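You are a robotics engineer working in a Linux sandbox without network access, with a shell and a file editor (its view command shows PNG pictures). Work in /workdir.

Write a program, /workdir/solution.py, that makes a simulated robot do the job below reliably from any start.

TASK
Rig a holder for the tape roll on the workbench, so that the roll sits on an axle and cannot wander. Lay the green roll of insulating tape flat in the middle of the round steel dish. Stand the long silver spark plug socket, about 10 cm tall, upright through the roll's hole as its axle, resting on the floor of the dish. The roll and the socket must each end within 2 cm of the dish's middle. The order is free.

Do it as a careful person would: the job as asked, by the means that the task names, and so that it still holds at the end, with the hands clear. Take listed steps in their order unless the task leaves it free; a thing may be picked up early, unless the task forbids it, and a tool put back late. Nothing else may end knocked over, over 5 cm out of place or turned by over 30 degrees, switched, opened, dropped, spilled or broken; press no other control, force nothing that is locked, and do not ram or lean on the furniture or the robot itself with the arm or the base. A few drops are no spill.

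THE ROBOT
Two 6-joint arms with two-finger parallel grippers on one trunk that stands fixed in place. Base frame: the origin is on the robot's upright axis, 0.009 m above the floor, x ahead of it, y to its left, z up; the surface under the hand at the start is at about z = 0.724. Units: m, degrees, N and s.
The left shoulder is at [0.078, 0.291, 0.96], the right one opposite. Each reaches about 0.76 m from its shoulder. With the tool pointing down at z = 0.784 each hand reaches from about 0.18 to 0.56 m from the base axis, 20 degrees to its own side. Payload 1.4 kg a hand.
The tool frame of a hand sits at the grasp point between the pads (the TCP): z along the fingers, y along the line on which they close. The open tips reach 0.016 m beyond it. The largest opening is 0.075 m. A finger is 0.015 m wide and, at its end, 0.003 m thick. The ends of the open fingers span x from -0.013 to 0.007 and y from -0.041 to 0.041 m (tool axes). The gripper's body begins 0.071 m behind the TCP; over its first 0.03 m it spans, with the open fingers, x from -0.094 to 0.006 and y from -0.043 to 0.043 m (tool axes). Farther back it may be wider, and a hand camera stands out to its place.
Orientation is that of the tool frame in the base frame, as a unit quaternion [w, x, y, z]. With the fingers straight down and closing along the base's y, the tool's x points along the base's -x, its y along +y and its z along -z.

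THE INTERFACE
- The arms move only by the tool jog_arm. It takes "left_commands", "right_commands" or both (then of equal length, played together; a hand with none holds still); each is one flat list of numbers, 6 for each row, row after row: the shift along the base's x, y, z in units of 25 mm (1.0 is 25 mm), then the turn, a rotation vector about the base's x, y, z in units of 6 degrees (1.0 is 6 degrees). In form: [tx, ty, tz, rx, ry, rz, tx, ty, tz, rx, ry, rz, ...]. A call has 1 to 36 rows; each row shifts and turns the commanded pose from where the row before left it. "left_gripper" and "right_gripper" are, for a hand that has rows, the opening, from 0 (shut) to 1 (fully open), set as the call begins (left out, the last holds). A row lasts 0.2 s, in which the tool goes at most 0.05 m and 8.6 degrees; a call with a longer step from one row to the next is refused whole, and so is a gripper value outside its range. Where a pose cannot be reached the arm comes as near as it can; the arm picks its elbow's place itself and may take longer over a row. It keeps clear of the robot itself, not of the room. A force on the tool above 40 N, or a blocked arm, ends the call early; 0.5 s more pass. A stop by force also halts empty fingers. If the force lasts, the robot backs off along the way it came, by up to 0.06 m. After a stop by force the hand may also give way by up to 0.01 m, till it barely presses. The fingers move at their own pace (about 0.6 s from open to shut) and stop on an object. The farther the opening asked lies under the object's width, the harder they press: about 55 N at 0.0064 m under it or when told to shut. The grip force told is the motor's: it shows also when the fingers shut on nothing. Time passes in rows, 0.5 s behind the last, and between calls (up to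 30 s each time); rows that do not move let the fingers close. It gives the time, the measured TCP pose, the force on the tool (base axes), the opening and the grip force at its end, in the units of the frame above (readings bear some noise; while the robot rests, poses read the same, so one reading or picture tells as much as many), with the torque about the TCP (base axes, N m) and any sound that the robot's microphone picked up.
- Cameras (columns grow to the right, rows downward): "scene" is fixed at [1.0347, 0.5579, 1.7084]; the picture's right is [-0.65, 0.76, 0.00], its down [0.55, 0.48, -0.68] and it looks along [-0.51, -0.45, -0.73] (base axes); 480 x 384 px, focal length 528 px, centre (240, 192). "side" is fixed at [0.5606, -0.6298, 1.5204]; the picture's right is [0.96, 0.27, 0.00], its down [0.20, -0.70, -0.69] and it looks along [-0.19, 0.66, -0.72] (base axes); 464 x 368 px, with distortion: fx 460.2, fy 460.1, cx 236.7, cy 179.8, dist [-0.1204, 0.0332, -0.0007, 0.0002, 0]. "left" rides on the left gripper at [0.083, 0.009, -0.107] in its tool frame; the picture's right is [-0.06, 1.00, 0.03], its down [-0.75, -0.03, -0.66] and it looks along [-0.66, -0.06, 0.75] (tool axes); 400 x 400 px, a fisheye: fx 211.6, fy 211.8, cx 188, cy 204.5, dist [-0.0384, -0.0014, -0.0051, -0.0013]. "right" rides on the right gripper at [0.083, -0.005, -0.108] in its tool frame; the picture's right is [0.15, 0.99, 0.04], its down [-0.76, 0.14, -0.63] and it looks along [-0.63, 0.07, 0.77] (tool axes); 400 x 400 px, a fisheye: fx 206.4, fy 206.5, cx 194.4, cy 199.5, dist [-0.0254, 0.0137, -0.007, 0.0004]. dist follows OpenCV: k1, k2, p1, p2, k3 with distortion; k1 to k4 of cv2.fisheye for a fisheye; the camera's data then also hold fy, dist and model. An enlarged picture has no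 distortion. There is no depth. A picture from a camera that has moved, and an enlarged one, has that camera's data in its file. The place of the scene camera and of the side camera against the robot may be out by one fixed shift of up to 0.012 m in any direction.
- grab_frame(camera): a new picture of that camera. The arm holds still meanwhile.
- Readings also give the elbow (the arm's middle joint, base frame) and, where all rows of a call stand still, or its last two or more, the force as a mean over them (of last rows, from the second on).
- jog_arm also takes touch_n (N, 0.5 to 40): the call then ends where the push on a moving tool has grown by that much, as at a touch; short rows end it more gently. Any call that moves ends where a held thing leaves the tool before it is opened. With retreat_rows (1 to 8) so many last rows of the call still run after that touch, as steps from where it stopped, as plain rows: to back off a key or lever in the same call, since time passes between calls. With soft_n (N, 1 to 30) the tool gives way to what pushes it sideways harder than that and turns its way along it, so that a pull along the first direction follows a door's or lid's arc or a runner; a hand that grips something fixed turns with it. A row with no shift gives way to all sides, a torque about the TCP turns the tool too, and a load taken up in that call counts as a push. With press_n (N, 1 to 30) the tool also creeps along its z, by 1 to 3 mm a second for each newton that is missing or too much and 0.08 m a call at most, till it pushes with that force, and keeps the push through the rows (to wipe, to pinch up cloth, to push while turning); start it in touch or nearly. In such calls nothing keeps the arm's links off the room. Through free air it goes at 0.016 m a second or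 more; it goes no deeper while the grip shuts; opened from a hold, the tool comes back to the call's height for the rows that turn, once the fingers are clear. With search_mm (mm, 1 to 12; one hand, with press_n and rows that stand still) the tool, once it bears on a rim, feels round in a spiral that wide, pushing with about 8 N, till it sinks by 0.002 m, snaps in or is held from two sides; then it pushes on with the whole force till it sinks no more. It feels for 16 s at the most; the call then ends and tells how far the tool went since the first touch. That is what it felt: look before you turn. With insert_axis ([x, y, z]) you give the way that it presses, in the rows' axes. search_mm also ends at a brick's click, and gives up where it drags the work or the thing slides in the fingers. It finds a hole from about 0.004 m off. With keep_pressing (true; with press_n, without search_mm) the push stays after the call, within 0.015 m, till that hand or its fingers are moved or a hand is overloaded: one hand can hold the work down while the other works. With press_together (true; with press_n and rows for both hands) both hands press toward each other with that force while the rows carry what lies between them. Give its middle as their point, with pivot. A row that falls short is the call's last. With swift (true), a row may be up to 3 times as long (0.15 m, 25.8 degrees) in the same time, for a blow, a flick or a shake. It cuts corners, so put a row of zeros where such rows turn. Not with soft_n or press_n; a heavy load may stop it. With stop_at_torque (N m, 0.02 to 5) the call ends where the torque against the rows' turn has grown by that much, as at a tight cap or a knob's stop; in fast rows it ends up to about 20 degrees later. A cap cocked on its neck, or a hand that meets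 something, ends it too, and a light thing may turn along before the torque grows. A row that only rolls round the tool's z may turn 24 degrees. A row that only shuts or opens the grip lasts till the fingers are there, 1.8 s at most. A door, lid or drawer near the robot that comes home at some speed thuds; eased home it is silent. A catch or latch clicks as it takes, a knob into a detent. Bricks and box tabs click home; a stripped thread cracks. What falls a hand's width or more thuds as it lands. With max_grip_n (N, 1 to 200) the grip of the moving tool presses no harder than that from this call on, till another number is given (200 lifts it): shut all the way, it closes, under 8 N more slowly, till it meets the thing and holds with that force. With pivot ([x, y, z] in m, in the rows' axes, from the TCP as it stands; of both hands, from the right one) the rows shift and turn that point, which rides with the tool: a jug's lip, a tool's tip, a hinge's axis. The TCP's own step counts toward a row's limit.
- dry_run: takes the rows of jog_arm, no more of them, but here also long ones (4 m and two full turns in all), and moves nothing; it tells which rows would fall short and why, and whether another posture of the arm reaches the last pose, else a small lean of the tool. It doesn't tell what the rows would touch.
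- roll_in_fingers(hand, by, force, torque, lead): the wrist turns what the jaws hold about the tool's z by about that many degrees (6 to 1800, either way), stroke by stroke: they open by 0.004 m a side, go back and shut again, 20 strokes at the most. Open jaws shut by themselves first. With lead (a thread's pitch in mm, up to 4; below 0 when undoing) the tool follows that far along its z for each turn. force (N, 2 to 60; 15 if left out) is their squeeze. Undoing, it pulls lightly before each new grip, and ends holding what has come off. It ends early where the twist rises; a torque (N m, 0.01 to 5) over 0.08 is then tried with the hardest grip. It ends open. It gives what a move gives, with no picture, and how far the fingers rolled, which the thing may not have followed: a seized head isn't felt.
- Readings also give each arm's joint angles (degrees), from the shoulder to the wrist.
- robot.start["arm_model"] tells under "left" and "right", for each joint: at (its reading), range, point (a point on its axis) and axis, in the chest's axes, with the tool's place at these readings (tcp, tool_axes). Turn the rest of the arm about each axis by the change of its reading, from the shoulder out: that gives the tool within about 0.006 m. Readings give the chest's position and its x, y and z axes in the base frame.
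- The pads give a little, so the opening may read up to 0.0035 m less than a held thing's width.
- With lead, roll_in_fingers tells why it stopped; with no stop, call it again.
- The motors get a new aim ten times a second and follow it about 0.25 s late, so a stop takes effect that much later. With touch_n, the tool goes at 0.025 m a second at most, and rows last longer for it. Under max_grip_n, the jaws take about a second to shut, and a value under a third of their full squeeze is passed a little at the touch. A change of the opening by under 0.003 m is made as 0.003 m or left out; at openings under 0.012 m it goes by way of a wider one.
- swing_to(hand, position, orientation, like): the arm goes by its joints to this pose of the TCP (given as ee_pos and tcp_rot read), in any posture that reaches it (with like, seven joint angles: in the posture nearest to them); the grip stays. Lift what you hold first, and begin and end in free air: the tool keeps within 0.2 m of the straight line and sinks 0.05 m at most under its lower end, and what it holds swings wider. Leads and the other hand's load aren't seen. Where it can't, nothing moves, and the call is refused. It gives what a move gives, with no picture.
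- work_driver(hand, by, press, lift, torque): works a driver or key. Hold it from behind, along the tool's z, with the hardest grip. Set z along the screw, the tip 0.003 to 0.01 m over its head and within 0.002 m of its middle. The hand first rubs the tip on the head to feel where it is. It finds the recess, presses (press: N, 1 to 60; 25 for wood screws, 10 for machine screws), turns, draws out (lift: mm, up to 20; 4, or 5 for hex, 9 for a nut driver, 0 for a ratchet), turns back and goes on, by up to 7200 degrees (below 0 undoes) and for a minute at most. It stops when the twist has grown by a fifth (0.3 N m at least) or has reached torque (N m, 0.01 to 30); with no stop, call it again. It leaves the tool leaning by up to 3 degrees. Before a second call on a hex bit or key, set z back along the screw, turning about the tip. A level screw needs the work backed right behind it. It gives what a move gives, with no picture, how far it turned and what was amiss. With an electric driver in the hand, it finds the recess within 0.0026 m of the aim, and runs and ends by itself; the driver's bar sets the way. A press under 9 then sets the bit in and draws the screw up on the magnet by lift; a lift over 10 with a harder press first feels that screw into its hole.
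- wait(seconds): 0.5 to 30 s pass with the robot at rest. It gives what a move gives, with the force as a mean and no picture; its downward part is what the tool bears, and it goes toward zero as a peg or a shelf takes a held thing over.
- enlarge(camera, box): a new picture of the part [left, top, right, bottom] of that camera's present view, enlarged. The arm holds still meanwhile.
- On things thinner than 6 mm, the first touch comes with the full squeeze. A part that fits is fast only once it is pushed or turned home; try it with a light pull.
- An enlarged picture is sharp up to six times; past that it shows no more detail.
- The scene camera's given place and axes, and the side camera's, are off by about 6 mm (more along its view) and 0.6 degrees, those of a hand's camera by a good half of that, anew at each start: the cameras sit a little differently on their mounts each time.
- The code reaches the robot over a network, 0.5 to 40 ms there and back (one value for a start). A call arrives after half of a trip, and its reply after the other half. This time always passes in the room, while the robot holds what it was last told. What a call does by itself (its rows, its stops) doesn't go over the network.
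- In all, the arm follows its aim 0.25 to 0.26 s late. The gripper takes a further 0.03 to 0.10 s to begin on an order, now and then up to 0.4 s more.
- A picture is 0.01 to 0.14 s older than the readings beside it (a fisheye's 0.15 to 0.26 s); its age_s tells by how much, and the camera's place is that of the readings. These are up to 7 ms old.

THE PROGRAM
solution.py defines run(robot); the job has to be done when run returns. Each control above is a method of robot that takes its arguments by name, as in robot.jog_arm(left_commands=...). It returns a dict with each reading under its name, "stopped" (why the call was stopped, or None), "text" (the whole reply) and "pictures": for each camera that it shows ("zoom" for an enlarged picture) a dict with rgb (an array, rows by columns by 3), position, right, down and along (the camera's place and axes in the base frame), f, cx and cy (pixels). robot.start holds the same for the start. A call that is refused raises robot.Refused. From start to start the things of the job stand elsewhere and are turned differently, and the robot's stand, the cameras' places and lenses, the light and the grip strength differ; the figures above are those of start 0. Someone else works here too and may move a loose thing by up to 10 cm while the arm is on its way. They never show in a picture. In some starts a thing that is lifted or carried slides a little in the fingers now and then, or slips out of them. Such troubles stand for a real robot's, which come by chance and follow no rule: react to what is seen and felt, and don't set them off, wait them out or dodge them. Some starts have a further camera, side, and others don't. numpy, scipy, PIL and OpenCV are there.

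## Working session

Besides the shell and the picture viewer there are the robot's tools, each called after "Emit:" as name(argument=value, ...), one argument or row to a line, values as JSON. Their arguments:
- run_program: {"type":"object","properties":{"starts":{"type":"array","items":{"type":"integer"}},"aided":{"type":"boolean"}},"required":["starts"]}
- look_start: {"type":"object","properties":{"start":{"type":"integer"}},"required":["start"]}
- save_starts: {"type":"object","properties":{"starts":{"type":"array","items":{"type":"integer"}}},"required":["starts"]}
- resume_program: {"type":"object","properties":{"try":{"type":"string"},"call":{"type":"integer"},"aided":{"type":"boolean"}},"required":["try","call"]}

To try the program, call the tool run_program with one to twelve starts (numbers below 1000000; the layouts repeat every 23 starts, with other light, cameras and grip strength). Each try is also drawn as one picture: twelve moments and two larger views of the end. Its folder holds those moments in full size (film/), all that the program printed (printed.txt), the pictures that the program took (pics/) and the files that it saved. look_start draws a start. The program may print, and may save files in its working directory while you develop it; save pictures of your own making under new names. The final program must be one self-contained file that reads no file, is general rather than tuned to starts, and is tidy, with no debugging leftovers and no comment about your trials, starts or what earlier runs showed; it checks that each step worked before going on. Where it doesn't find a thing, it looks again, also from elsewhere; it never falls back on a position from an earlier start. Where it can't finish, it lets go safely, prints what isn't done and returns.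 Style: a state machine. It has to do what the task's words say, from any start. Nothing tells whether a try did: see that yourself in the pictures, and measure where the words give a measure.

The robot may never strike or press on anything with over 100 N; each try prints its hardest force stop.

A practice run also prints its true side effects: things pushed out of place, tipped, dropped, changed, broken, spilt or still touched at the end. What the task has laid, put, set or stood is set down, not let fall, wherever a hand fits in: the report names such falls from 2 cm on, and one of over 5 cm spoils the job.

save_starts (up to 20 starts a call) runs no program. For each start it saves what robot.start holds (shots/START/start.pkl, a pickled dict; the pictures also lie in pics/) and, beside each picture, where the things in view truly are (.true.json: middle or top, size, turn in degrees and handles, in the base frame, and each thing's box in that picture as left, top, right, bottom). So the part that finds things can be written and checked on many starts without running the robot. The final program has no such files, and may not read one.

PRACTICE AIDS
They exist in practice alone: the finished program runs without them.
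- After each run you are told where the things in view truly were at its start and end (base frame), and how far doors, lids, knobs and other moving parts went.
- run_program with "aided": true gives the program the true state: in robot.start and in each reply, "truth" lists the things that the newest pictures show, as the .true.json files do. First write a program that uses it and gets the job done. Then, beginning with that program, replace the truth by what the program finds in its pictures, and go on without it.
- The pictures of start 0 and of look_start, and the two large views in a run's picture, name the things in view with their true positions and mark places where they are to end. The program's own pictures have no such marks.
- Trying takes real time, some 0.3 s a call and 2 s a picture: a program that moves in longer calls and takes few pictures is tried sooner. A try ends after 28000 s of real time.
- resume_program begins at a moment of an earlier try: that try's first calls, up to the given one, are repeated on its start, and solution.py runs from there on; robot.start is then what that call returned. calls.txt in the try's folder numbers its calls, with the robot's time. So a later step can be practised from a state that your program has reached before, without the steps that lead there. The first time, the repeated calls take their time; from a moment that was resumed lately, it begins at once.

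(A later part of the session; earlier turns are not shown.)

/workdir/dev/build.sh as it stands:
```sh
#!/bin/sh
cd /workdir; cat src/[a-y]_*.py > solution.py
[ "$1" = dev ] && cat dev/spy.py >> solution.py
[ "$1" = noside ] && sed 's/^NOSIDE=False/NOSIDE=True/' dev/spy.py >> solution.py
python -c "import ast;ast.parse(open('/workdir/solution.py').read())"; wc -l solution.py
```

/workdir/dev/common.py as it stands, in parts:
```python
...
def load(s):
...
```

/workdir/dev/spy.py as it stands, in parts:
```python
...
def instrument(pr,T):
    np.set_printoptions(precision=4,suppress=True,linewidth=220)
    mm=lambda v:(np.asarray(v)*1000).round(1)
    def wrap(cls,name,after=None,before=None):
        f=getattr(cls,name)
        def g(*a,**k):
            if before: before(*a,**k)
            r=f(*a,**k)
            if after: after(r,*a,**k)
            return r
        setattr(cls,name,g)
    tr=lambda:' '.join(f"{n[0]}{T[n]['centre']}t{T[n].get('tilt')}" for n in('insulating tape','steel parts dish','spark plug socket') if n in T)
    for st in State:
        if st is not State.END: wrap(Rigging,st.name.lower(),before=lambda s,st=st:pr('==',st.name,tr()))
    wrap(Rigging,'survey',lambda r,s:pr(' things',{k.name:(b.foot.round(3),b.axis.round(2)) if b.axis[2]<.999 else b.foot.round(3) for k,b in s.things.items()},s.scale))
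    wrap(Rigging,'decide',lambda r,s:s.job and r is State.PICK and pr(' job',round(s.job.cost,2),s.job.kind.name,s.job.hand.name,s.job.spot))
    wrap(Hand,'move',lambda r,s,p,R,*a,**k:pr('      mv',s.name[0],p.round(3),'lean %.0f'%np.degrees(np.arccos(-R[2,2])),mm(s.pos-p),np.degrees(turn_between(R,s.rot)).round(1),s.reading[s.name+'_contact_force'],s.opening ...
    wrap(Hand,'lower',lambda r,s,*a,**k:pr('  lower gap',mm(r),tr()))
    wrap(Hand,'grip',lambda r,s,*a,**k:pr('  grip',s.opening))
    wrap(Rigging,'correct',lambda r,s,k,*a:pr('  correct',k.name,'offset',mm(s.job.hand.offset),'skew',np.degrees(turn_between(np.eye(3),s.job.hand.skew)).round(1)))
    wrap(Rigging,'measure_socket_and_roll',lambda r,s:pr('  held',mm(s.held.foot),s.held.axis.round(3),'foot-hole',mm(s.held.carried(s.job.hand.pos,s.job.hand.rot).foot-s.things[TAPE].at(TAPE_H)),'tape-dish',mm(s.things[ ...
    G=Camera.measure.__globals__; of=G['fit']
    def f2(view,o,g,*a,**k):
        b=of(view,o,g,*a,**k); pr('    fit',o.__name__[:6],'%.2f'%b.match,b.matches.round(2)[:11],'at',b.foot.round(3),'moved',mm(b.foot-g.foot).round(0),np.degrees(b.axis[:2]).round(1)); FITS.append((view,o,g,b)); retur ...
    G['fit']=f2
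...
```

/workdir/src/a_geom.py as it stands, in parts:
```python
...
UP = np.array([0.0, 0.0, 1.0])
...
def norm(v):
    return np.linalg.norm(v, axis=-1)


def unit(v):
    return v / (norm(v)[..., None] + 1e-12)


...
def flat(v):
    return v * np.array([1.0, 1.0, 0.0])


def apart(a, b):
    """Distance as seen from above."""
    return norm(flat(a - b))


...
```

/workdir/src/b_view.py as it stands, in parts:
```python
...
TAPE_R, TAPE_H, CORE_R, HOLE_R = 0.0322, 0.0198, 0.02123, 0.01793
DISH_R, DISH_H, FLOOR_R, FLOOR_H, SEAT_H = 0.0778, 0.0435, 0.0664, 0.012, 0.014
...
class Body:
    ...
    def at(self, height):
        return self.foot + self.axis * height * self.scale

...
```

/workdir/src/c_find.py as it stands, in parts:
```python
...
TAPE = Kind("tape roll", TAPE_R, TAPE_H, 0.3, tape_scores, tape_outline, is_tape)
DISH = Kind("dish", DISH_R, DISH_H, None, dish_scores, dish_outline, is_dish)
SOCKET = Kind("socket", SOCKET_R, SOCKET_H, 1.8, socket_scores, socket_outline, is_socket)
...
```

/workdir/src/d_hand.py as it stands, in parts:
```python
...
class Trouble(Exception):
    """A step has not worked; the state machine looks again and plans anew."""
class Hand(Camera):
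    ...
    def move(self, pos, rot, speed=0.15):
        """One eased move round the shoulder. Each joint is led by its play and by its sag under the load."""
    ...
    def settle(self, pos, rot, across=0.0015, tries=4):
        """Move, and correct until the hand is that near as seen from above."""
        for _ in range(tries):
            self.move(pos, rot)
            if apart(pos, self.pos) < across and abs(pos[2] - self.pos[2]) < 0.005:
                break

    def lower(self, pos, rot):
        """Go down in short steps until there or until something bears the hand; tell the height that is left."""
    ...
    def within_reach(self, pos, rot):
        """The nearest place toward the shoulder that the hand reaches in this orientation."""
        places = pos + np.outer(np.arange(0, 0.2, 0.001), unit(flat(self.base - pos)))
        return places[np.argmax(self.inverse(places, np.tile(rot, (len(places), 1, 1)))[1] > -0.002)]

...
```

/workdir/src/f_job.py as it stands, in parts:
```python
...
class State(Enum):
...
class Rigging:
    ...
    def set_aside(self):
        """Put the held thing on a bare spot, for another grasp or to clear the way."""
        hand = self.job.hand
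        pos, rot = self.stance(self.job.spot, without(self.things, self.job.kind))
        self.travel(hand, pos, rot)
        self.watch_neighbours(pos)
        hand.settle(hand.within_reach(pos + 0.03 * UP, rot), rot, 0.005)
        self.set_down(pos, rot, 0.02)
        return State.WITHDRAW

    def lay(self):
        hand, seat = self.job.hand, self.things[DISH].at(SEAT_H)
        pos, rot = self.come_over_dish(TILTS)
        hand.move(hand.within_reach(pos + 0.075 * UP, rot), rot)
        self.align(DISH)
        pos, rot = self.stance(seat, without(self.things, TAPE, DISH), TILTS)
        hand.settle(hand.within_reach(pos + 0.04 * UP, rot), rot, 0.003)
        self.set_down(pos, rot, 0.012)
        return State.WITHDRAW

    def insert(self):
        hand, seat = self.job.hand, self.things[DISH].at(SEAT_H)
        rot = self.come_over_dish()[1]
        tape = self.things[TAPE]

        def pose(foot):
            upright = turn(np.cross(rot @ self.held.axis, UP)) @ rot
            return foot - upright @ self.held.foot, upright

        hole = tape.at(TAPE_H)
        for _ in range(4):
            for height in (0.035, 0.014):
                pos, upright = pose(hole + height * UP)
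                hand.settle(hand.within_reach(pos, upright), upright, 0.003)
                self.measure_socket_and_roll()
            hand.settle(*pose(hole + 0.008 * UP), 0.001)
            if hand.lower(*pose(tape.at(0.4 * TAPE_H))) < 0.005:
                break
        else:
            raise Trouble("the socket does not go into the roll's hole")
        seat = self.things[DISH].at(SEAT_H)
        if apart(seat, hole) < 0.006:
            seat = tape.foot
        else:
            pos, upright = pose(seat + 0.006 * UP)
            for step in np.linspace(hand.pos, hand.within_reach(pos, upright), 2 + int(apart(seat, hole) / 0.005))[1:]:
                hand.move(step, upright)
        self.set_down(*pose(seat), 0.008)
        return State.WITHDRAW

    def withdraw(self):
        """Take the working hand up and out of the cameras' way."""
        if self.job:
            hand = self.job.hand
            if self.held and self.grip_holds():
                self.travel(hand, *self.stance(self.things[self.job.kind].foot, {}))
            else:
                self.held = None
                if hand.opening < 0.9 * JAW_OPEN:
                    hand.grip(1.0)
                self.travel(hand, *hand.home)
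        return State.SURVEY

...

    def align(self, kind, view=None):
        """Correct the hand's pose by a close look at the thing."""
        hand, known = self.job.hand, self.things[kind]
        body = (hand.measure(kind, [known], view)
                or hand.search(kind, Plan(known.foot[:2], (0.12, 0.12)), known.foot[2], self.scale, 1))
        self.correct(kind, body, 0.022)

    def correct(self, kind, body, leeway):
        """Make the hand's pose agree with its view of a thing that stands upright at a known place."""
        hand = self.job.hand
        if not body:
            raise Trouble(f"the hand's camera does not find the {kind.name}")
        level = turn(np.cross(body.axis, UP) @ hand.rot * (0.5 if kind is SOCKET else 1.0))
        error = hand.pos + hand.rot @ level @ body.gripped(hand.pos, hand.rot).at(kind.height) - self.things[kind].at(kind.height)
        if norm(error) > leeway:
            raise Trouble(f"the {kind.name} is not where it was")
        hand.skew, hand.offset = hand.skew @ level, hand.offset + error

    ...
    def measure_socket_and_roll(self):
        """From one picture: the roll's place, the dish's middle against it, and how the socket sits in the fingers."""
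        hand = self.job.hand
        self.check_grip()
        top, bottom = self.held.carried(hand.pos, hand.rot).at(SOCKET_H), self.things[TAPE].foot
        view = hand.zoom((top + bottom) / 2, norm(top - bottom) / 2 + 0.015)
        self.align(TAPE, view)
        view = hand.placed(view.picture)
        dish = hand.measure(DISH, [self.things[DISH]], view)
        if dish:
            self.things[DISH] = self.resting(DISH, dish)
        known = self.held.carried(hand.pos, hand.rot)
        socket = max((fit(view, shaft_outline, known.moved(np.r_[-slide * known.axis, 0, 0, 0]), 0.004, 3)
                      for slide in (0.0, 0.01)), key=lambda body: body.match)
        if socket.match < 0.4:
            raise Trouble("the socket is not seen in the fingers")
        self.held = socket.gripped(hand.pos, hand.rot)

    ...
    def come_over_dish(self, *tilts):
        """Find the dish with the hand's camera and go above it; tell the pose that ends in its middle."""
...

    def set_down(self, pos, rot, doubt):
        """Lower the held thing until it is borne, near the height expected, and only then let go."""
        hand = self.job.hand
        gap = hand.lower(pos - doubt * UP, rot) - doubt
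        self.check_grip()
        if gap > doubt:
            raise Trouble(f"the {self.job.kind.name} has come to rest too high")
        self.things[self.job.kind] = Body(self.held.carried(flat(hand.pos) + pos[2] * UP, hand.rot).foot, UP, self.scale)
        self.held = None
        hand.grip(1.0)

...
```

View /tmp/a.png

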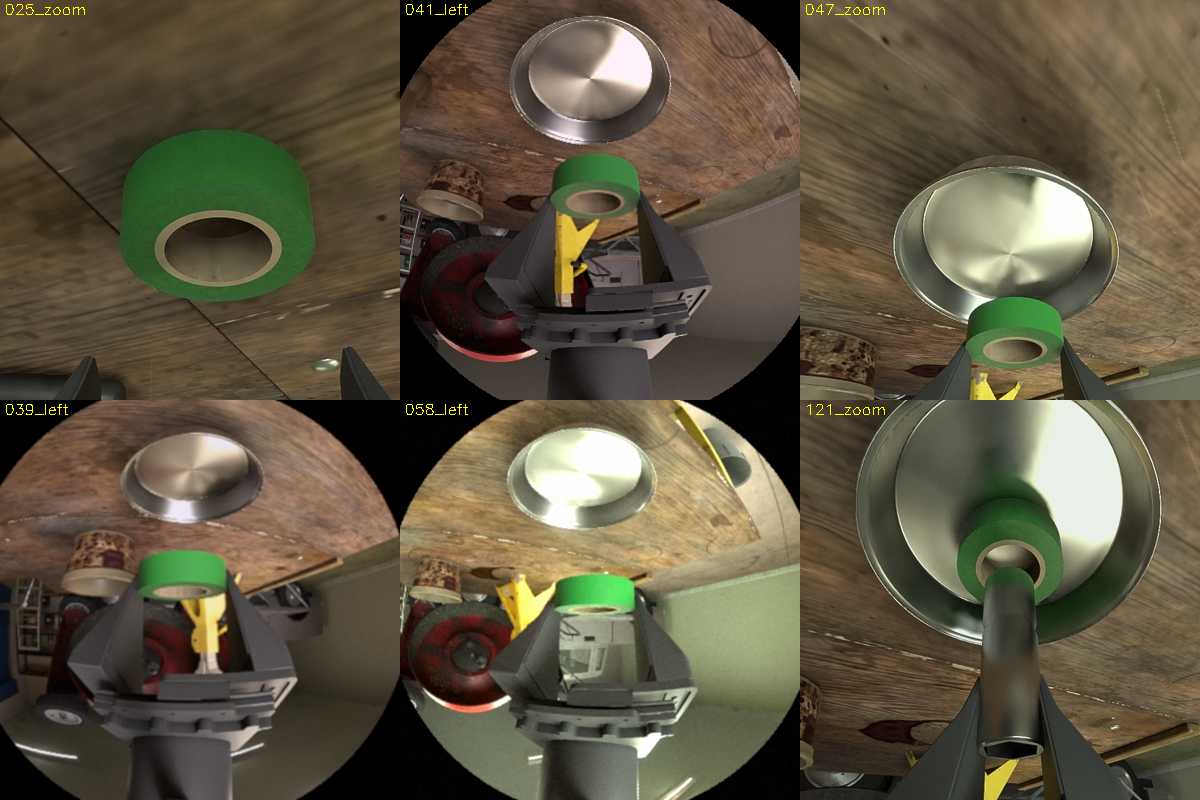

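```bash
cd /workdir && cat > dev/bl.py <<'E'
import pickle,sys,numpy as np
from scipy.spatial.transform import Rotation as R
np.set_printoptions(precision=1,suppress=True,linewidth=200)
st,rec=pickle.load(open(f'runs/{sys.argv[1]}/rec.pkl','rb')); h=sys.argv[4] if len(sys.argv)>4 else 'left'
base=np.array(st['arm_model'][h]['point'][0])+st['chest position']
for i in range(int(sys.argv[2])-1,int(sys.argv[3])):
    n,k,r=rec[i]
    t=[x for x in r.get('truth',[]) if x['name']=='spark plug socket']
    if not t or h+'_ee_pos' not in r: print(i+1,n); continue
    p=np.array(r[h+'_ee_pos']); c=np.array(t[0]['centre'])
    d=p-base; d[2]=0; d/=np.linalg.norm(d); A=np.array([d,np.cross([0,0,1],d),[0,0,1]])
    print(i+1,n[:4],'true',c*1000,'true-read (rad,tan,z)',A@(c-p)*1000,'q',np.array(r[h+'_joint angles'])[[0,1,3,4,5,6]],t[0].get('tilt'),r[h+'_contact_force'])
E
python dev/bl.py 011_start0 77 124
```

```text
77 jog_ true [586.  71. 853.] true-read (rad,tan,z) [ -7.3  10.7 -34.5] q [24.3 46.8 66.1 27.4 88.  -3.1] 0 [-12.9, 4.4, -2.0]
78 wait true [585.  71. 852.] true-read (rad,tan,z) [ -7.3   9.2 -35.2] q [24.1 46.8 66.1 27.7 88.  -3. ] 0 [-6.5, 2.3, -3.0]
79 grab_frame
80 enlarge
81 jog_ true [615.  71. 855.] true-read (rad,tan,z) [ -5.    7.8 -36.2] q [23.  50.1 61.2 25.4 90.1  1.9] 4 [-13.6, 5.9, -3.1]
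82 jog_ true [622.  74. 841.] true-read (rad,tan,z) [ -4.8   7.8 -36. ] q [22.6 52.  61.2 23.4 90.2  0.9] 4 [-11.2, 5.3, -2.2]
83 wait true [621.  74. 841.] true-read (rad,tan,z) [ -5.7   7.4 -36.2] q [22.6 51.9 61.2 23.3 90.1  1. ] 4 [-6.9, 3.1, -1.6]
84 enlarge
85 jog_ true [622.  76. 812.] true-read (rad,tan,z) [ -6.9  11.5 -35.1] q [23.  56.7 57.8 24.9 90.9  0.9] 1 [-13.1, 7.2, -2.9]
86 wait true [622.  76. 812.] true-read (rad,tan,z) [ -7.1  11.7 -36.3] q [23.  56.6 57.6 25.  90.9  0.9] 1 [-6.0, 3.2, -1.7]
87 enlarge
88 jog_ true [621.  67. 811.] true-read (rad,tan,z) [-13.7   7.9 -36.6] q [23.6 63.2 44.1 34.6 91.2  0.9] 2 [-11.8, 6.6, -1.0]
89 jog_ true [621.  68. 809.] true-read (rad,tan,z) [-13.6   8.4 -36.3] q [23.6 63.6 43.7 34.9 91.7  0.9] 2 [-7.1, 3.4, -2.3]
90 jog_ true [621.  67. 804.] true-read (rad,tan,z) [-13.9   7.5 -36. ] q [23.5 64.  44.1 34.1 91.2  1. ] 2 [-2.6, 1.0, -1.1]
91 jog_ true [624.  66. 801.] true-read (rad,tan,z) [-13.3   7.7 -37.6] q [23.5 63.  47.  30.9 91.4  1.3] 1 [9.4, -3.8, -1.4]
92 jog_ true [621.  66. 801.] true-read (rad,tan,z) [-15.9   5.7 -37.2] q [23.4 63.3 46.4 31.4 91.2  0.9] 2 [0.7, -0.5, -0.4]
93 jog_ true [621.  66. 801.] true-read (rad,tan,z) [-15.9   7.  -36.4] q [23.6 63.6 45.9 31.7 91.3  1.2] 2 [-9.9, 4.5, 0.1]
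94 jog_ true [604.  74. 818.] true-read (rad,tan,z) [-19.4   5.7 -36. ] q [23.5 63.7 40.  41.8 91.4  0.9] 6 [-8.4, 3.7, -3.3]
95 jog_ true [617.  69. 836.] true-read (rad,tan,z) [-19.4   6.6 -39.5] q [23.5 63.8 36.5 41.6 91.6  0.9] 2 [3.5, -1.8, -2.3]
96 wait true [617.  69. 836.] true-read (rad,tan,z) [-19.3   6.5 -39.2] q [23.5 63.9 36.5 41.6 91.6  0.9] 2 [-4.2, 1.5, -2.7]
97 enlarge
98 jog_ true [622.  69. 810.] true-read (rad,tan,z) [-18.9   7.3 -38.3] q [23.5 65.2 40.1 36.3 92.1  0.5] 2 [4.1, -2.1, -0.8]
99 wait true [622.  69. 810.] true-read (rad,tan,z) [-18.8   7.1 -37.9] q [23.5 65.2 40.1 36.3 92.1  0.5] 2 [0.6, -0.3, -0.6]
100 enlarge
101 jog_ true [622.  71. 794.] true-read (rad,tan,z) [-16.6   7.5 -39.1] q [23.6 64.2 45.5 31.9 92.6 -0.1] 2 [10.5, -5.4, -2.1]
102 jog_ true [628.  68. 812.] true-read (rad,tan,z) [-15.7   7.1 -39.9] q [23.6 62.8 45.  31.7 92.5 -0.1] 1 [15.0, -5.7, -2.6]
103 jog_ true [627.  69. 809.] true-read (rad,tan,z) [-15.6   6.7 -39.8] q [23.5 62.7 45.8 31.2 92.5 -0.1] 0 [12.4, -5.4, -2.1]
104 jog_ true [626.  70. 802.] true-read (rad,tan,z) [-14.8   8.  -38.3] q [23.5 62.9 47.2 30.1 92.5 -0.1] 0 [-3.0, 1.2, -2.3]
105 jog_ true [630.  68. 802.] true-read (rad,tan,z) [-14.2   7.2 -38. ] q [23.5 62.9 47.7 28.5 92.5  0. ] 1 [1.4, -1.4, -0.2]
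106 jog_ true [631.  68. 802.] true-read (rad,tan,z) [-13.7   7.6 -37.1] q [23.5 62.8 48.2 27.8 92.4  0. ] 1 [1.0, -1.3, 2.1]
107 jog_ true [622.  71. 834.] true-read (rad,tan,z) [-17.8   6.7 -39.1] q [23.4 62.7 39.7 38.3 92.3  0. ] 1 [1.3, 0.3, -2.0]
108 wait true [622.  71. 834.] true-read (rad,tan,z) [-17.8   6.9 -38.9] q [23.4 62.7 39.7 38.3 92.3  0. ] 1 [-4.4, 2.7, -3.2]
109 enlarge
110 jog_ true [622.  70. 807.] true-read (rad,tan,z) [-15.5   6.3 -39.2] q [23.4 62.4 46.3 32.1 92.3  0.4] 1 [14.3, -7.1, -2.5]
111 jog_ true [624.  69. 809.] true-read (rad,tan,z) [-14.8   6.3 -39.7] q [23.4 61.8 47.3 30.9 92.1  0.1] 0 [12.0, -5.1, -3.3]
112 wait true [624.  69. 809.] true-read (rad,tan,z) [-14.7   6.4 -39.3] q [23.4 61.8 47.3 30.9 92.1  0.1] 0 [8.0, -5.4, -1.5]
113 enlarge
114 jog_ true [623.  69. 810.] true-read (rad,tan,z) [-14.5   6.  -38.6] q [23.4 61.3 48.4 30.3 92.1  0.1] 0 [8.8, -4.6, -1.2]
115 jog_ true [624.  72. 810.] true-read (rad,tan,z) [-14.8   6.4 -38.9] q [23.2 61.1 48.7 30.1 92.  -0.1] 0 [8.1, -5.1, -1.9]
116 jog_ true [625.  72. 809.] true-read (rad,tan,z) [-14.1   7.3 -39. ] q [23.2 60.9 49.3 29.4 92.1  0. ] 0 [3.6, -1.3, -2.6]
117 jog_ true [625.  72. 805.] true-read (rad,tan,z) [-13.4   7.4 -36.9] q [23.2 61.  50.5 28.2 92.   0. ] 0 [-14.0, 6.3, -2.6]
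118 jog_ true [625.  72. 799.] true-read (rad,tan,z) [-13.5   7.5 -36.7] q [23.2 61.8 50.2 28.  92.   0. ] 0 [-14.6, 6.4, -2.7]
119 jog_ true [628.  71. 797.] true-read (rad,tan,z) [-13.2   8.5 -37.2] q [23.3 61.9 50.8 26.4 92.1  0.1] 1 [1.6, -1.2, 0.2]
120 jog_ true [623.  73. 787.] true-read (rad,tan,z) [-13.8   8.5 -36.6] q [23.3 62.1 52.4 25.8 92.1  0.1] 0 [4.0, -1.2, -1.4]
121 jog_ true [626.  71. 783.] true-read (rad,tan,z) [-13.6   7.1 -37. ] q [23.2 62.7 52.4 24.5 92.1  0.2] 0 [-0.8, -0.3, 0.1]
122 jog_ true [629.  70. 783.] true-read (rad,tan,z) [-12.9   8.  -37. ] q [23.3 62.7 52.7 23.4 92.2  0.2] 0 [3.2, -1.1, 1.8]
123 jog_ true [629.  70. 783.] true-read (rad,tan,z) [-12.8   7.8 -36.7] q [23.3 62.7 52.7 23.4 92.1  0.1] 0 [7.0, -3.3, 2.8]
124 jog_ true [629.  70. 783.] true-read (rad,tan,z) [-10.3   8.3 -31.8] q [23.3 62.8 53.6 22.9 92.1  0. ] 0 [0.9, -0.7, 1.7]
```

```bash
cd /workdir && python - <<'E'
import re
p='src/f_job.py'; s=open(p).read()
old=s[s.index("        hole = tape.at(TAPE_H)\n"):s.index("    def withdraw(self):")]
new='''        hole = tape.at(TAPE_H)
        for look in range(12):
            pos, upright = pose(hole + (0.012 if look else 0.035) * UP)
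            hand.settle(hand.within_reach(pos, upright), upright, 0.001 if look else 0.003)
            self.measure_socket_and_roll()
            pos, upright = pose(tape.at(0.4 * TAPE_H))
            if look and apart(pos, hand.pos) < 0.002 and hand.lower(pos, upright) < 0.005:
                break
        else:
            raise Trouble("the socket does not go into the roll's hole")
        pos, upright = pose(self.things[DISH].at(SEAT_H))
        steps = 2 + int(apart(pos, hand.pos) / 0.005)
        for step in np.linspace(hand.pos, hand.within_reach(pos + 0.006 * UP, upright), steps)[1:]:
            hand.move(step, upright)  # the socket draws the roll to the very middle
        self.set_down(pos, upright)
        return State.WITHDRAW

'''
s=s.replace(old,new)
s=s.replace('''        hand, seat = self.job.hand, self.things[DISH].at(SEAT_H)
        rot = self.come_over_dish()[1]
        tape = self.things[TAPE]
''','''        hand, tape = self.job.hand, self.things[TAPE]
        rot = self.come_over_dish()[1]
''')
s=s.replace("self.set_down(pos, rot, 0.02)","self.set_down(pos, rot)").replace("self.set_down(pos, rot, 0.012)","self.set_down(pos, rot)")
s=s.replace('''    def set_down(self, pos, rot, doubt):
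        """Lower the held thing until it is borne, near the height expected, and only then let go."""
        hand = self.job.hand
        gap = hand.lower(pos - doubt * UP, rot) - doubt
''','''    def set_down(self, pos, rot):
        """Lower the held thing until it is borne, near the height expected, and only then let go."""
        hand, doubt = self.job.hand, 0.02
        skid = 0.002 * unit(flat(pos - hand.base))  # the soft wrist yields outward as it presses
        gap = hand.lower(pos - skid - doubt * UP, rot) - doubt
''')
s=s.replace('''    def align(self, kind, view=None):''','''    def align(self, kind, view=None, levelling=1.0):''').replace("self.correct(kind, body, 0.022)","self.correct(kind, body, 0.022, levelling)")
s=s.replace("def correct(self, kind, body, leeway):","def correct(self, kind, body, leeway, levelling=1.0):").replace("@ hand.rot * (0.5 if kind is SOCKET else 1.0))","@ hand.rot * (0.5 if kind is SOCKET else levelling))")
s=s.replace("self.align(TAPE, view)","self.align(TAPE, view, levelling=0.0)")
open(p,'w').write(s)
E
cat > dev/lg.sh <<'E'
#!/bin/sh
# compact log: run folder, optional from and to call numbers
awk -v a=${2:-0} -v b=${3:-9999} '$1>=a && $1<=b' /workdir/runs/$1/log.txt | grep -v "allow\| fit " | awk '/ mv /{last=$0; next} {if(last && ($0 ~ /lower gap|PRINT/)) print last; last=""; print}' | grep -v "== DECIDE\|== WITHDRAW" | cut -c1-200
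E
chmod +x dev/lg.sh; sed -i "s/lambda r,s,k,\*a:pr('  correct'/lambda r,s,k,*a,**kw:pr('  correct'/" dev/spy.py; sh dev/build.sh dev
```

```text
1175 solution.py
```

Emit:
run_program(
  starts=[1,3,4,5,6,7,8,10,11,17],
  aided=true,
)

```text
start 1: the program ran to its end; ended at 104 s after 114 calls; force stops 0; side effects: none; picture: runs/012_start1/film.png
truly, at the start (base frame, m): insulating tape middle [0.533, -0.176, 0.717], turned -145.0 degrees; steel parts dish middle [0.713, 0.066, 0.728], turned -94.0 degrees; spark plug socket middle [0.567, 0.029, 0.753], turned -10.0 degrees; ratchet middle [0.355, -0.395, 0.724], turned -132.0 degrees; new spark plug middle [0.283, -0.579, 0.72], turned -47.0 degrees; spark plug carton middle [0.289, -0.573, 0.717], turned -137.0 degrees; wire brush middle [0.163, -0.592, 0.729], turned -138.0 degrees; extension bar middle [0.428, -0.519, 0.717], turned -162.0 degrees; socket middle [0.453, -0.422, 0.722], turned -104.0 degrees; spare jack stand release lever middle [0.296, -0.813, 0.872], turned to -0.0 degrees (shut 0.0, open 48.0); funnel middle [0.377, -0.702, 0.766], turned -130.0 degrees; lid middle [0.505, -0.743, 0.91], turned -101.0 degrees; spare jack stand post middle [0.311, -0.849, 0.897], slid to -0.0 (shut 0.0, open 0.123); new air filter middle [0.222, -0.751, 0.718], turned -106.0 degrees; motor oil bottle middle [0.505, -0.743, 0.813], turned -101.0 degrees; spare jack stand middle [0.312, -0.85, 0.823], turned -125.0 degrees
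truly, at the end (base frame, m): insulating tape middle [0.717, 0.066, 0.73], turned -120.0 degrees; steel parts dish middle [0.713, 0.066, 0.728], turned -94.0 degrees; spark plug socket middle [0.715, 0.067, 0.766], turned 3.0 degrees; new spark plug middle [0.283, -0.579, 0.72], turned -47.0 degrees; spark plug carton middle [0.289, -0.573, 0.717], turned -137.0 degrees; ratchet middle [0.355, -0.395, 0.724], turned -132.0 degrees; wire brush middle [0.163, -0.592, 0.729], turned -138.0 degrees; extension bar middle [0.428, -0.519, 0.717], turned -162.0 degrees; socket middle [0.453, -0.422, 0.722], turned -104.0 degrees; funnel middle [0.377, -0.702, 0.766], turned -130.0 degrees; spare jack stand release lever middle [0.296, -0.813, 0.872], turned to -0.0 degrees (shut 0.0, open 48.0); lid middle [0.505, -0.743, 0.91], turned -101.0 degrees; new air filter middle [0.222, -0.751, 0.718], turned -106.0 degrees; spare jack stand post middle [0.311, -0.849, 0.897], slid to -0.0 (shut 0.0, open 0.123); motor oil bottle middle [0.505, -0.743, 0.813], turned -101.0 degrees; spare jack stand middle [0.312, -0.85, 0.823], turned -125.0 degrees
truly, parts that move: spare jack stand release lever turns from 0 (shut) to 48 (open) degrees: -0 at the start, -0 to -0 on the way, -0 at the end; spare jack stand post slides from 0 (shut) to 123 (open) mm: -0 at the start, -0 to -0 on the way, -0 at the end
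PICK: the hand's camera does not find the socket
Done: the roll lies in the middle of the dish and the socket stands through it.

start 3: the program ran to its end; ended at 91 s after 104 calls; force stops 0; side effects: none; picture: runs/012_start3/film.png
truly, at the start (base frame, m): insulating tape middle [0.556, -0.095, 0.788], turned 155.0 degrees; steel parts dish middle [0.613, 0.174, 0.8], turned -61.0 degrees; spark plug socket middle [0.477, 0.039, 0.828], turned 19.0 degrees; extension bar middle [0.297, -0.473, 0.787], turned -132.0 degrees; ratchet middle [0.237, -0.363, 0.796], turned -121.0 degrees; socket middle [0.38, -0.375, 0.792], turned -127.0 degrees; funnel middle [0.348, -0.645, 0.841], turned -117.0 degrees; new spark plug middle [0.152, -0.603, 0.791], turned -25.0 degrees; spark plug carton middle [0.156, -0.596, 0.788], turned -115.0 degrees; lid middle [0.458, -0.726, 1.001], turned -108.0 degrees; motor oil bottle middle [0.458, -0.726, 0.893], turned -108.0 degrees; new air filter middle [0.126, -0.696, 0.788], turned -137.0 degrees; wire brush middle [0.068, -0.619, 0.799], turned -127.0 degrees; spare jack stand post middle [0.234, -0.837, 0.986], slid to -0.0 (shut 0.0, open 0.137); spare jack stand middle [0.236, -0.838, 0.905], turned -123.0 degrees
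truly, at the end (base frame, m): insulating tape middle [0.617, 0.172, 0.802], turned 169.0 degrees; steel parts dish middle [0.613, 0.174, 0.8], turned -61.0 degrees; spark plug socket middle [0.616, 0.173, 0.842], turned 51.0 degrees; extension bar middle [0.297, -0.473, 0.787], turned -132.0 degrees; ratchet middle [0.237, -0.363, 0.796], turned -121.0 degrees; funnel middle [0.348, -0.645, 0.841], turned -117.0 degrees; socket middle [0.38, -0.375, 0.792], turned -127.0 degrees; new spark plug middle [0.152, -0.603, 0.791], turned -25.0 degrees; spark plug carton middle [0.156, -0.596, 0.788], turned -115.0 degrees; lid middle [0.458, -0.726, 1.001], turned -108.0 degrees; spare jack stand release lever middle [0.217, -0.798, 0.959], turned to -0.0 degrees (shut 0.0, open 48.0); motor oil bottle middle [0.458, -0.726, 0.893], turned -108.0 degrees; new air filter middle [0.126, -0.696, 0.788], turned -137.0 degrees; wire brush middle [0.068, -0.619, 0.799], turned -127.0 degrees; spare jack stand post middle [0.234, -0.837, 0.986], slid to -0.0 (shut 0.0, open 0.137); spare jack stand middle [0.236, -0.838, 0.905], turned -123.0 degrees
truly, parts that move: spare jack stand post slides from 0 (shut) to 137 (open) mm: -0 at the start, -0 to -0 on the way, -0 at the end; spare jack stand release lever turns from 0 (shut) to 48 (open) degrees: -0 at the start, -0 to -0 on the way, -0 at the end
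Done: the roll lies in the middle of the dish and the socket stands through it.

start 4: the program ran to its end; ended at 79 s after 78 calls; force stops 0; side effects: none; picture: runs/012_start4/film.png
truly, at the start (base frame, m): insulating tape middle [0.536, -0.149, 0.813], turned 122.0 degrees; steel parts dish middle [0.456, 0.184, 0.825], turned -171.0 degrees; spark plug socket middle [0.517, -0.036, 0.854], turned 37.0 degrees; ratchet middle [0.581, -0.536, 0.82], turned -95.0 degrees; socket middle [0.705, -0.407, 0.818], turned -134.0 degrees; extension bar middle [0.704, -0.561, 0.813], turned -82.0 degrees
truly, at the end (base frame, m): insulating tape middle [0.455, 0.185, 0.828], turned 155.0 degrees; steel parts dish middle [0.456, 0.184, 0.825], turned -171.0 degrees; spark plug socket middle [0.507, -0.028, 0.854], turned 27.0 degrees; plastic tub middle [0.784, -0.054, 0.849], turned -135.0 degrees; ratchet middle [0.581, -0.536, 0.82], turned -95.0 degrees; socket middle [0.705, -0.407, 0.818], turned -134.0 degrees
LAY: the right arm stopped short: right hand out of reach, approached as far as the arm can
PICK: the left arm stopped short: stopped in row 5 (left hand): the held thing left the tool; the commanded pose is now the measured one
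WITHDRAW: the left arm cannot reach there
WITHDRAW: the left arm cannot reach there
WITHDRAW: the left arm cannot reach there
WITHDRAW: the left arm cannot reach there
WITHDRAW: the left arm cannot reach there
WITHDRAW: the left arm cannot reach there
WITHDRAW: the left arm cannot reach there
WITHDRAW: the left arm cannot reach there
GIVE_UP: the left arm cannot reach there
Not done: the socket does not stand through it there

start 5: the program ran to its end; ended at 88 s after 99 calls; force stops 0; side effects: none; picture: runs/012_start5/film.png
truly, at the start (base frame, m): insulating tape middle [0.369, -0.039, 0.79], turned 84.0 degrees; steel parts dish middle [0.57, 0.074, 0.802], turned -131.0 degrees; spark plug socket middle [0.428, 0.064, 0.83], turned 107.0 degrees; ratchet middle [0.285, -0.349, 0.798], turned -153.0 degrees; socket middle [0.41, -0.368, 0.795], turned -101.0 degrees; extension bar middle [0.285, -0.445, 0.79], turned -137.0 degrees
truly, at the end (base frame, m): insulating tape middle [0.572, 0.074, 0.805], turned 84.0 degrees; steel parts dish middle [0.57, 0.074, 0.802], turned -131.0 degrees; spark plug socket middle [0.569, 0.076, 0.845], turned 115.0 degrees; extension bar middle [0.285, -0.445, 0.79], turned -137.0 degrees; ratchet middle [0.285, -0.349, 0.798], turned -153.0 degrees; new spark plug middle [0.183, -0.572, 0.793], turned -81.0 degrees; spark plug carton middle [0.191, -0.57, 0.789], turned -171.0 degrees; socket middle [0.41, -0.368, 0.795], turned -101.0 degrees; funnel middle [0.287, -0.685, 0.847], turned -98.0 degrees; wire brush middle [0.093, -0.548, 0.802], turned -142.0 degrees; spare jack stand release lever middle [0.218, -0.784, 0.962], turned to -0.0 degrees (shut 0.0, open 48.0); lid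 middle [0.416, -0.778, 1.004], turned 160.0 degrees; spare jack stand post middle [0.233, -0.823, 0.99], slid to -0.0 (shut 0.0, open 0.137); new air filter middle [0.078, -0.66, 0.791], turned -138.0 degrees; motor oil bottle middle [0.416, -0.778, 0.896], turned 160.0 degrees; spare jack stand middle [0.234, -0.824, 0.908], turned -126.0 degrees
truly, parts that move: spare jack stand release lever turns from 0 (shut) to 48 (open) degrees: -0 at the start, -0 to -0 on the way, -0 at the end; spare jack stand post slides from 0 (shut) to 137 (open) mm: -0 at the start, -0 to -0 on the way, -0 at the end
Done: the roll lies in the middle of the dish and the socket stands through it.

start 6: the program ran to its end; ended at 261 s after 269 calls; force stops 0; side effects: none; picture: runs/012_start6/film.png
truly, at the start (base frame, m): insulating tape middle [0.46, -0.049, 0.812], turned 61.0 degrees; steel parts dish middle [0.661, -0.013, 0.824], turned -80.0 degrees; spark plug socket middle [0.431, 0.038, 0.853], turned 148.0 degrees; ratchet middle [0.569, -0.532, 0.82], turned -108.0 degrees; socket middle [0.673, -0.455, 0.817], turned -129.0 degrees; plastic tub middle [0.769, -0.251, 0.849], turned -53.0 degrees; extension bar middle [0.683, -0.581, 0.812], turned -113.0 degrees
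truly, at the end (base frame, m): insulating tape middle [0.662, -0.011, 0.827], turned 42.0 degrees; steel parts dish middle [0.661, -0.013, 0.824], turned -80.0 degrees; spark plug socket middle [0.43, 0.018, 0.853], turned 141.0 degrees; ratchet middle [0.569, -0.532, 0.82], turned -108.0 degrees
truly, parts that move: jack stand release lever turns from 0 (shut) to 48 (open) degrees: -0 at the start, -0 to -0 on the way, -0 at the end; jack stand post slides from 0 (shut) to 140 (open) mm: 27.6 at the start, 27.6 to 27.6 on the way, 27.6 at the end
PICK: the hand's camera does not find the socket
PICK: the right arm stopped short: stopped in row 5 (right hand): the held thing left the tool; the commanded pose is now the measured one
INSERT: the socket is not seen in the fingers
INSERT: the socket is not seen in the fingers
INSERT: the socket is not seen in the fingers
INSERT: the socket is not seen in the fingers
INSERT: the socket is not seen in the fingers
INSERT: the socket is not seen in the fingers
INSERT: the socket is not seen in the fingers
INSERT: the hand's camera does not find the tape roll
Not done: the socket does not stand through it there

start 7: the program ran to its end; ended at 235 s after 216 calls; force stops 0; side effects: none; picture: runs/012_start7/film.png
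truly, at the start (base frame, m): insulating tape middle [0.426, -0.753, 0.794], turned 139.0 degrees; steel parts dish middle [0.634, -0.35, 0.806], turned 138.0 degrees; spark plug socket middle [0.335, -0.578, 0.834], turned 117.0 degrees
truly, at the end (base frame, m): insulating tape middle [0.638, -0.349, 0.808], turned 180.0 degrees; steel parts dish middle [0.634, -0.35, 0.806], turned 138.0 degrees; spark plug socket middle [0.327, -0.571, 0.834], turned 123.0 degrees
truly, parts that move: jack stand release lever turns from 0 (shut) to 48 (open) degrees: -0 at the start, -0 to -0 on the way, -0 at the end
PICK: the right arm stopped short: stopped in row 7 (right hand): the held thing left the tool; the commanded pose is now the measured one
PICK: the hand's camera does not find the socket
PICK: the right arm stopped short: stopped in row 5 (right hand): the held thing left the tool; the commanded pose is now the measured one
PICK: the hand's camera does not find the socket
PICK: the hand's camera does not find the socket
PICK: the hand's camera does not find the socket
PICK: the hand's camera does not find the socket
PICK: the hand's camera does not find the socket
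PICK: the hand's camera does not find the socket
PICK: the hand's camera does not find the socket
Not done: the socket does not stand through it there

start 8: the program ran to its end; ended at 44 s after 52 calls; force stops 0; side effects: none; picture: runs/012_start8/film.png
truly, at the start (base frame, m): insulating tape middle [0.503, 0.251, 0.802], turned -163.0 degrees; steel parts dish middle [0.519, 0.466, 0.814], turned 100.0 degrees; spark plug socket middle [0.402, 0.373, 0.842], turned 38.0 degrees; new spark plug middle [0.528, -0.343, 0.805], turned -36.0 degrees; spark plug carton middle [0.533, -0.336, 0.802], turned -126.0 degrees; wire brush middle [0.493, -0.412, 0.811], turned -86.0 degrees; ratchet middle [0.468, -0.086, 0.809], turned -98.0 degrees; new air filter middle [0.588, -0.432, 0.802], turned -96.0 degrees; extension bar middle [0.573, -0.136, 0.801], turned -76.0 degrees; funnel middle [0.691, -0.254, 0.86], turned -116.0 degrees; socket middle [0.557, -0.013, 0.806], turned -50.0 degrees; spare jack stand release lever middle [0.726, -0.451, 0.976], turned to -0.0 degrees (shut 0.0, open 48.0); spare jack stand middle [0.767, -0.469, 0.921], turned -82.0 degrees; spare jack stand post middle [0.765, -0.469, 1.004], slid to -0.0 (shut 0.0, open 0.139)
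truly, at the end (base frame, m): insulating tape middle [0.523, 0.471, 0.816], turned -144.0 degrees; steel parts dish middle [0.518, 0.466, 0.814], turned 100.0 degrees; spark plug socket middle [0.402, 0.373, 0.842], turned 38.0 degrees; plastic tub middle [0.748, 0.373, 0.839], turned -108.0 degrees; wire brush middle [0.493, -0.412, 0.811], turned -86.0 degrees; new spark plug middle [0.528, -0.343, 0.805], turned -36.0 degrees; spark plug carton middle [0.533, -0.336, 0.802], turned -126.0 degrees; new air filter middle [0.588, -0.432, 0.802], turned -96.0 degrees
truly, parts that move: spare jack stand release lever turns from 0 (shut) to 48 (open) degrees: -0 at the start, -0 to -0 on the way, -0 at the end; spare jack stand post slides from 0 (shut) to 139 (open) mm: -0 at the start, -0 to -0 on the way, -0 at the end
WITHDRAW: the left arm cannot reach there
WITHDRAW: the left arm cannot reach there
WITHDRAW: the left arm cannot reach there
WITHDRAW: the left arm cannot reach there
WITHDRAW: the left arm cannot reach there
WITHDRAW: the left arm cannot reach there
WITHDRAW: the left arm cannot reach there
WITHDRAW: the left arm cannot reach there
WITHDRAW: the left arm cannot reach there
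WITHDRAW: the left arm cannot reach there
GIVE_UP: the left arm cannot reach there
Not done: the socket does not stand through it there

start 10: the program ran to its end; ended at 106 s after 111 calls; force stops 0; side effects: none; picture: runs/012_start10/film.png
truly, at the start (base frame, m): insulating tape middle [0.703, -0.047, 0.807], turned 46.0 degrees; steel parts dish middle [0.564, 0.153, 0.819], turned 9.0 degrees; spark plug socket middle [0.412, 0.109, 0.848], turned -66.0 degrees; ratchet middle [0.629, -0.376, 0.813], turned -37.0 degrees; socket middle [0.732, -0.272, 0.812], turned -140.0 degrees; extension bar middle [0.761, -0.409, 0.807], turned -108.0 degrees
truly, at the end (base frame, m): insulating tape middle [0.566, 0.152, 0.822], turned 66.0 degrees; steel parts dish middle [0.564, 0.153, 0.819], turned 9.0 degrees; spark plug socket middle [0.567, 0.152, 0.863], turned -54.0 degrees
Done: the roll lies in the middle of the dish and the socket stands through it.

start 11: the program ran to its end; ended at 228 s after 287 calls; force stops 0; side effects: socket tipped; socket was dropped, not set down; spark plug socket was let fall 8 cm into its place; picture: runs/012_start11/film.png
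truly, at the start (base frame, m): insulating tape middle [0.283, 0.191, 0.719], turned -9.0 degrees; steel parts dish middle [0.528, 0.531, 0.729], turned -175.0 degrees; spark plug socket middle [0.254, 0.347, 0.755], turned -11.0 degrees; ratchet middle [0.369, -0.061, 0.726], turned -116.0 degrees; socket middle [0.485, 0.035, 0.723], turned -150.0 degrees; extension bar middle [0.5, -0.098, 0.718], turned -85.0 degrees; new spark plug middle [0.472, -0.273, 0.721], turned -5.0 degrees; spark plug carton middle [0.473, -0.265, 0.718], turned -95.0 degrees; funnel middle [0.601, -0.155, 0.765], turned -112.0 degrees
truly, at the end (base frame, m): insulating tape middle [0.533, 0.534, 0.732], turned 82.0 degrees; steel parts dish middle [0.528, 0.531, 0.729], turned -175.0 degrees; spark plug socket middle [0.286, 0.237, 0.721], turned 50.0 degrees; wire brush middle [0.38, -0.367, 0.728], turned -67.0 degrees; sponge middle [0.51, -0.705, 0.914]; new air filter middle [0.502, -0.38, 0.719], turned -121.0 degrees; spare jack stand release lever middle [0.614, -0.378, 0.874], turned to -0.0 degrees (shut 0.0, open 48.0); new spark plug middle [0.472, -0.273, 0.721], turned -5.0 degrees; spark plug carton middle [0.473, -0.265, 0.718], turned -95.0 degrees; spare jack stand post middle [0.648, -0.397, 0.9], slid to -0.0 (shut 0.0, open 0.125); spare jack stand middle [0.649, -0.396, 0.825], turned -85.0 degrees
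truly, parts that move: spare jack stand release lever turns from 0 (shut) to 48 (open) degrees: -0 at the start, -0 to -0 on the way, -0 at the end; spare jack stand post slides from 0 (shut) to 125 (open) mm: -0 at the start, -0 to -0 on the way, -0 at the end; jack stand release lever turns from 0 (shut) to 48 (open) degrees: -0 at the start, -0 to -0 on the way, -0 at the end; jack stand post slides from 0 (shut) to 125 (open) mm: 24.5 at the start, 24.5 to 24.5 on the way, 24.5 at the end
PICK: the left arm stopped short: stopped in row 5 (left hand): the held thing left the tool; the commanded pose is now the measured one
Not found: socket
Not done: the socket does not stand through it there

start 17: the program ran to its end; ended at 165 s after 163 calls; force stops 0; side effects: none; picture: runs/012_start17/film.png
truly, at the start (base frame, m): insulating tape middle [0.52, -0.257, 0.727], turned -142.0 degrees; steel parts dish middle [0.727, 0.09, 0.738], turned 130.0 degrees; spark plug socket middle [0.572, 0.03, 0.763], turned 117.0 degrees; ratchet middle [0.347, -0.379, 0.733], turned -130.0 degrees; extension bar middle [0.376, -0.5, 0.727], turned -172.0 degrees; new spark plug middle [0.222, -0.63, 0.729], turned -32.0 degrees; spark plug carton middle [0.226, -0.623, 0.726], turned -122.0 degrees; funnel middle [0.366, -0.643, 0.776], turned -103.0 degrees; socket middle [0.445, -0.411, 0.731], turned -135.0 degrees; lid middle [0.41, -0.761, 0.92], turned -150.0 degrees; wire brush middle [0.154, -0.64, 0.736], turned -129.0 degrees; spare jack stand release lever middle [0.28, -0.808, 0.881], turned to -0.0 degrees (shut 0.0, open 48.0); new air filter middle [0.202, -0.711, 0.727], turned 41.0 degrees; motor oil bottle middle [0.41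, -0.761, 0.822], turned -150.0 degrees; spare jack stand post middle [0.294, -0.844, 0.906], slid to -0.0 (shut 0.0, open 0.124); spare jack stand middle [0.295, -0.844, 0.833], turned -125.0 degrees
truly, at the end (base frame, m): insulating tape middle [0.729, 0.092, 0.74], turned -125.0 degrees; steel parts dish middle [0.727, 0.09, 0.738], turned 130.0 degrees; spark plug socket middle [0.725, 0.093, 0.776], turned 127.0 degrees; ratchet middle [0.347, -0.379, 0.733], turned -130.0 degrees; extension bar middle [0.376, -0.5, 0.727], turned -172.0 degrees; new spark plug middle [0.222, -0.63, 0.729], turned -32.0 degrees; funnel middle [0.366, -0.643, 0.776], turned -103.0 degrees; spark plug carton middle [0.226, -0.623, 0.726], turned -122.0 degrees; socket middle [0.445, -0.411, 0.731], turned -135.0 degrees; wire brush middle [0.154, -0.64, 0.736], turned -129.0 degrees; new air filter middle [0.202, -0.711, 0.727], turned 41.0 degrees; spare jack stand release lever middle [0.28, -0.808, 0.881], turned to -0.0 degrees (shut 0.0, open 48.0); motor oil bottle middle [0.41, -0.761, 0.822], turned -150.0 degrees; spare jack stand post middle [0.294, -0.844, 0.906], slid to -0.0 (shut 0.0, open 0.124); spare jack stand middle [0.295, -0.844, 0.833], turned -125.0 degrees
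truly, parts that move: spare jack stand release lever turns from 0 (shut) to 48 (open) degrees: -0 at the start, -0 to -0 on the way, -0 at the end; spare jack stand post slides from 0 (shut) to 124 (open) mm: -0 at the start, -0 to -0 on the way, -0 at the end; red mower front right wheel turns from 0 (shut) to 360 (open) degrees: -0 at the start, -0 to -0 on the way, -0 at the end; jack stand release lever turns from 0 (shut) to 48 (open) degrees: -0 at the start, -0 to -0 on the way, -0 at the end; jack stand post slides from 0 (shut) to 124 (open) mm: 24.3 at the start, 24.3 to 24.3 on the way, 24.3 at the end
PICK: the tape roll is not where it was
Done: the roll lies in the middle of the dish and the socket stands through it.
```

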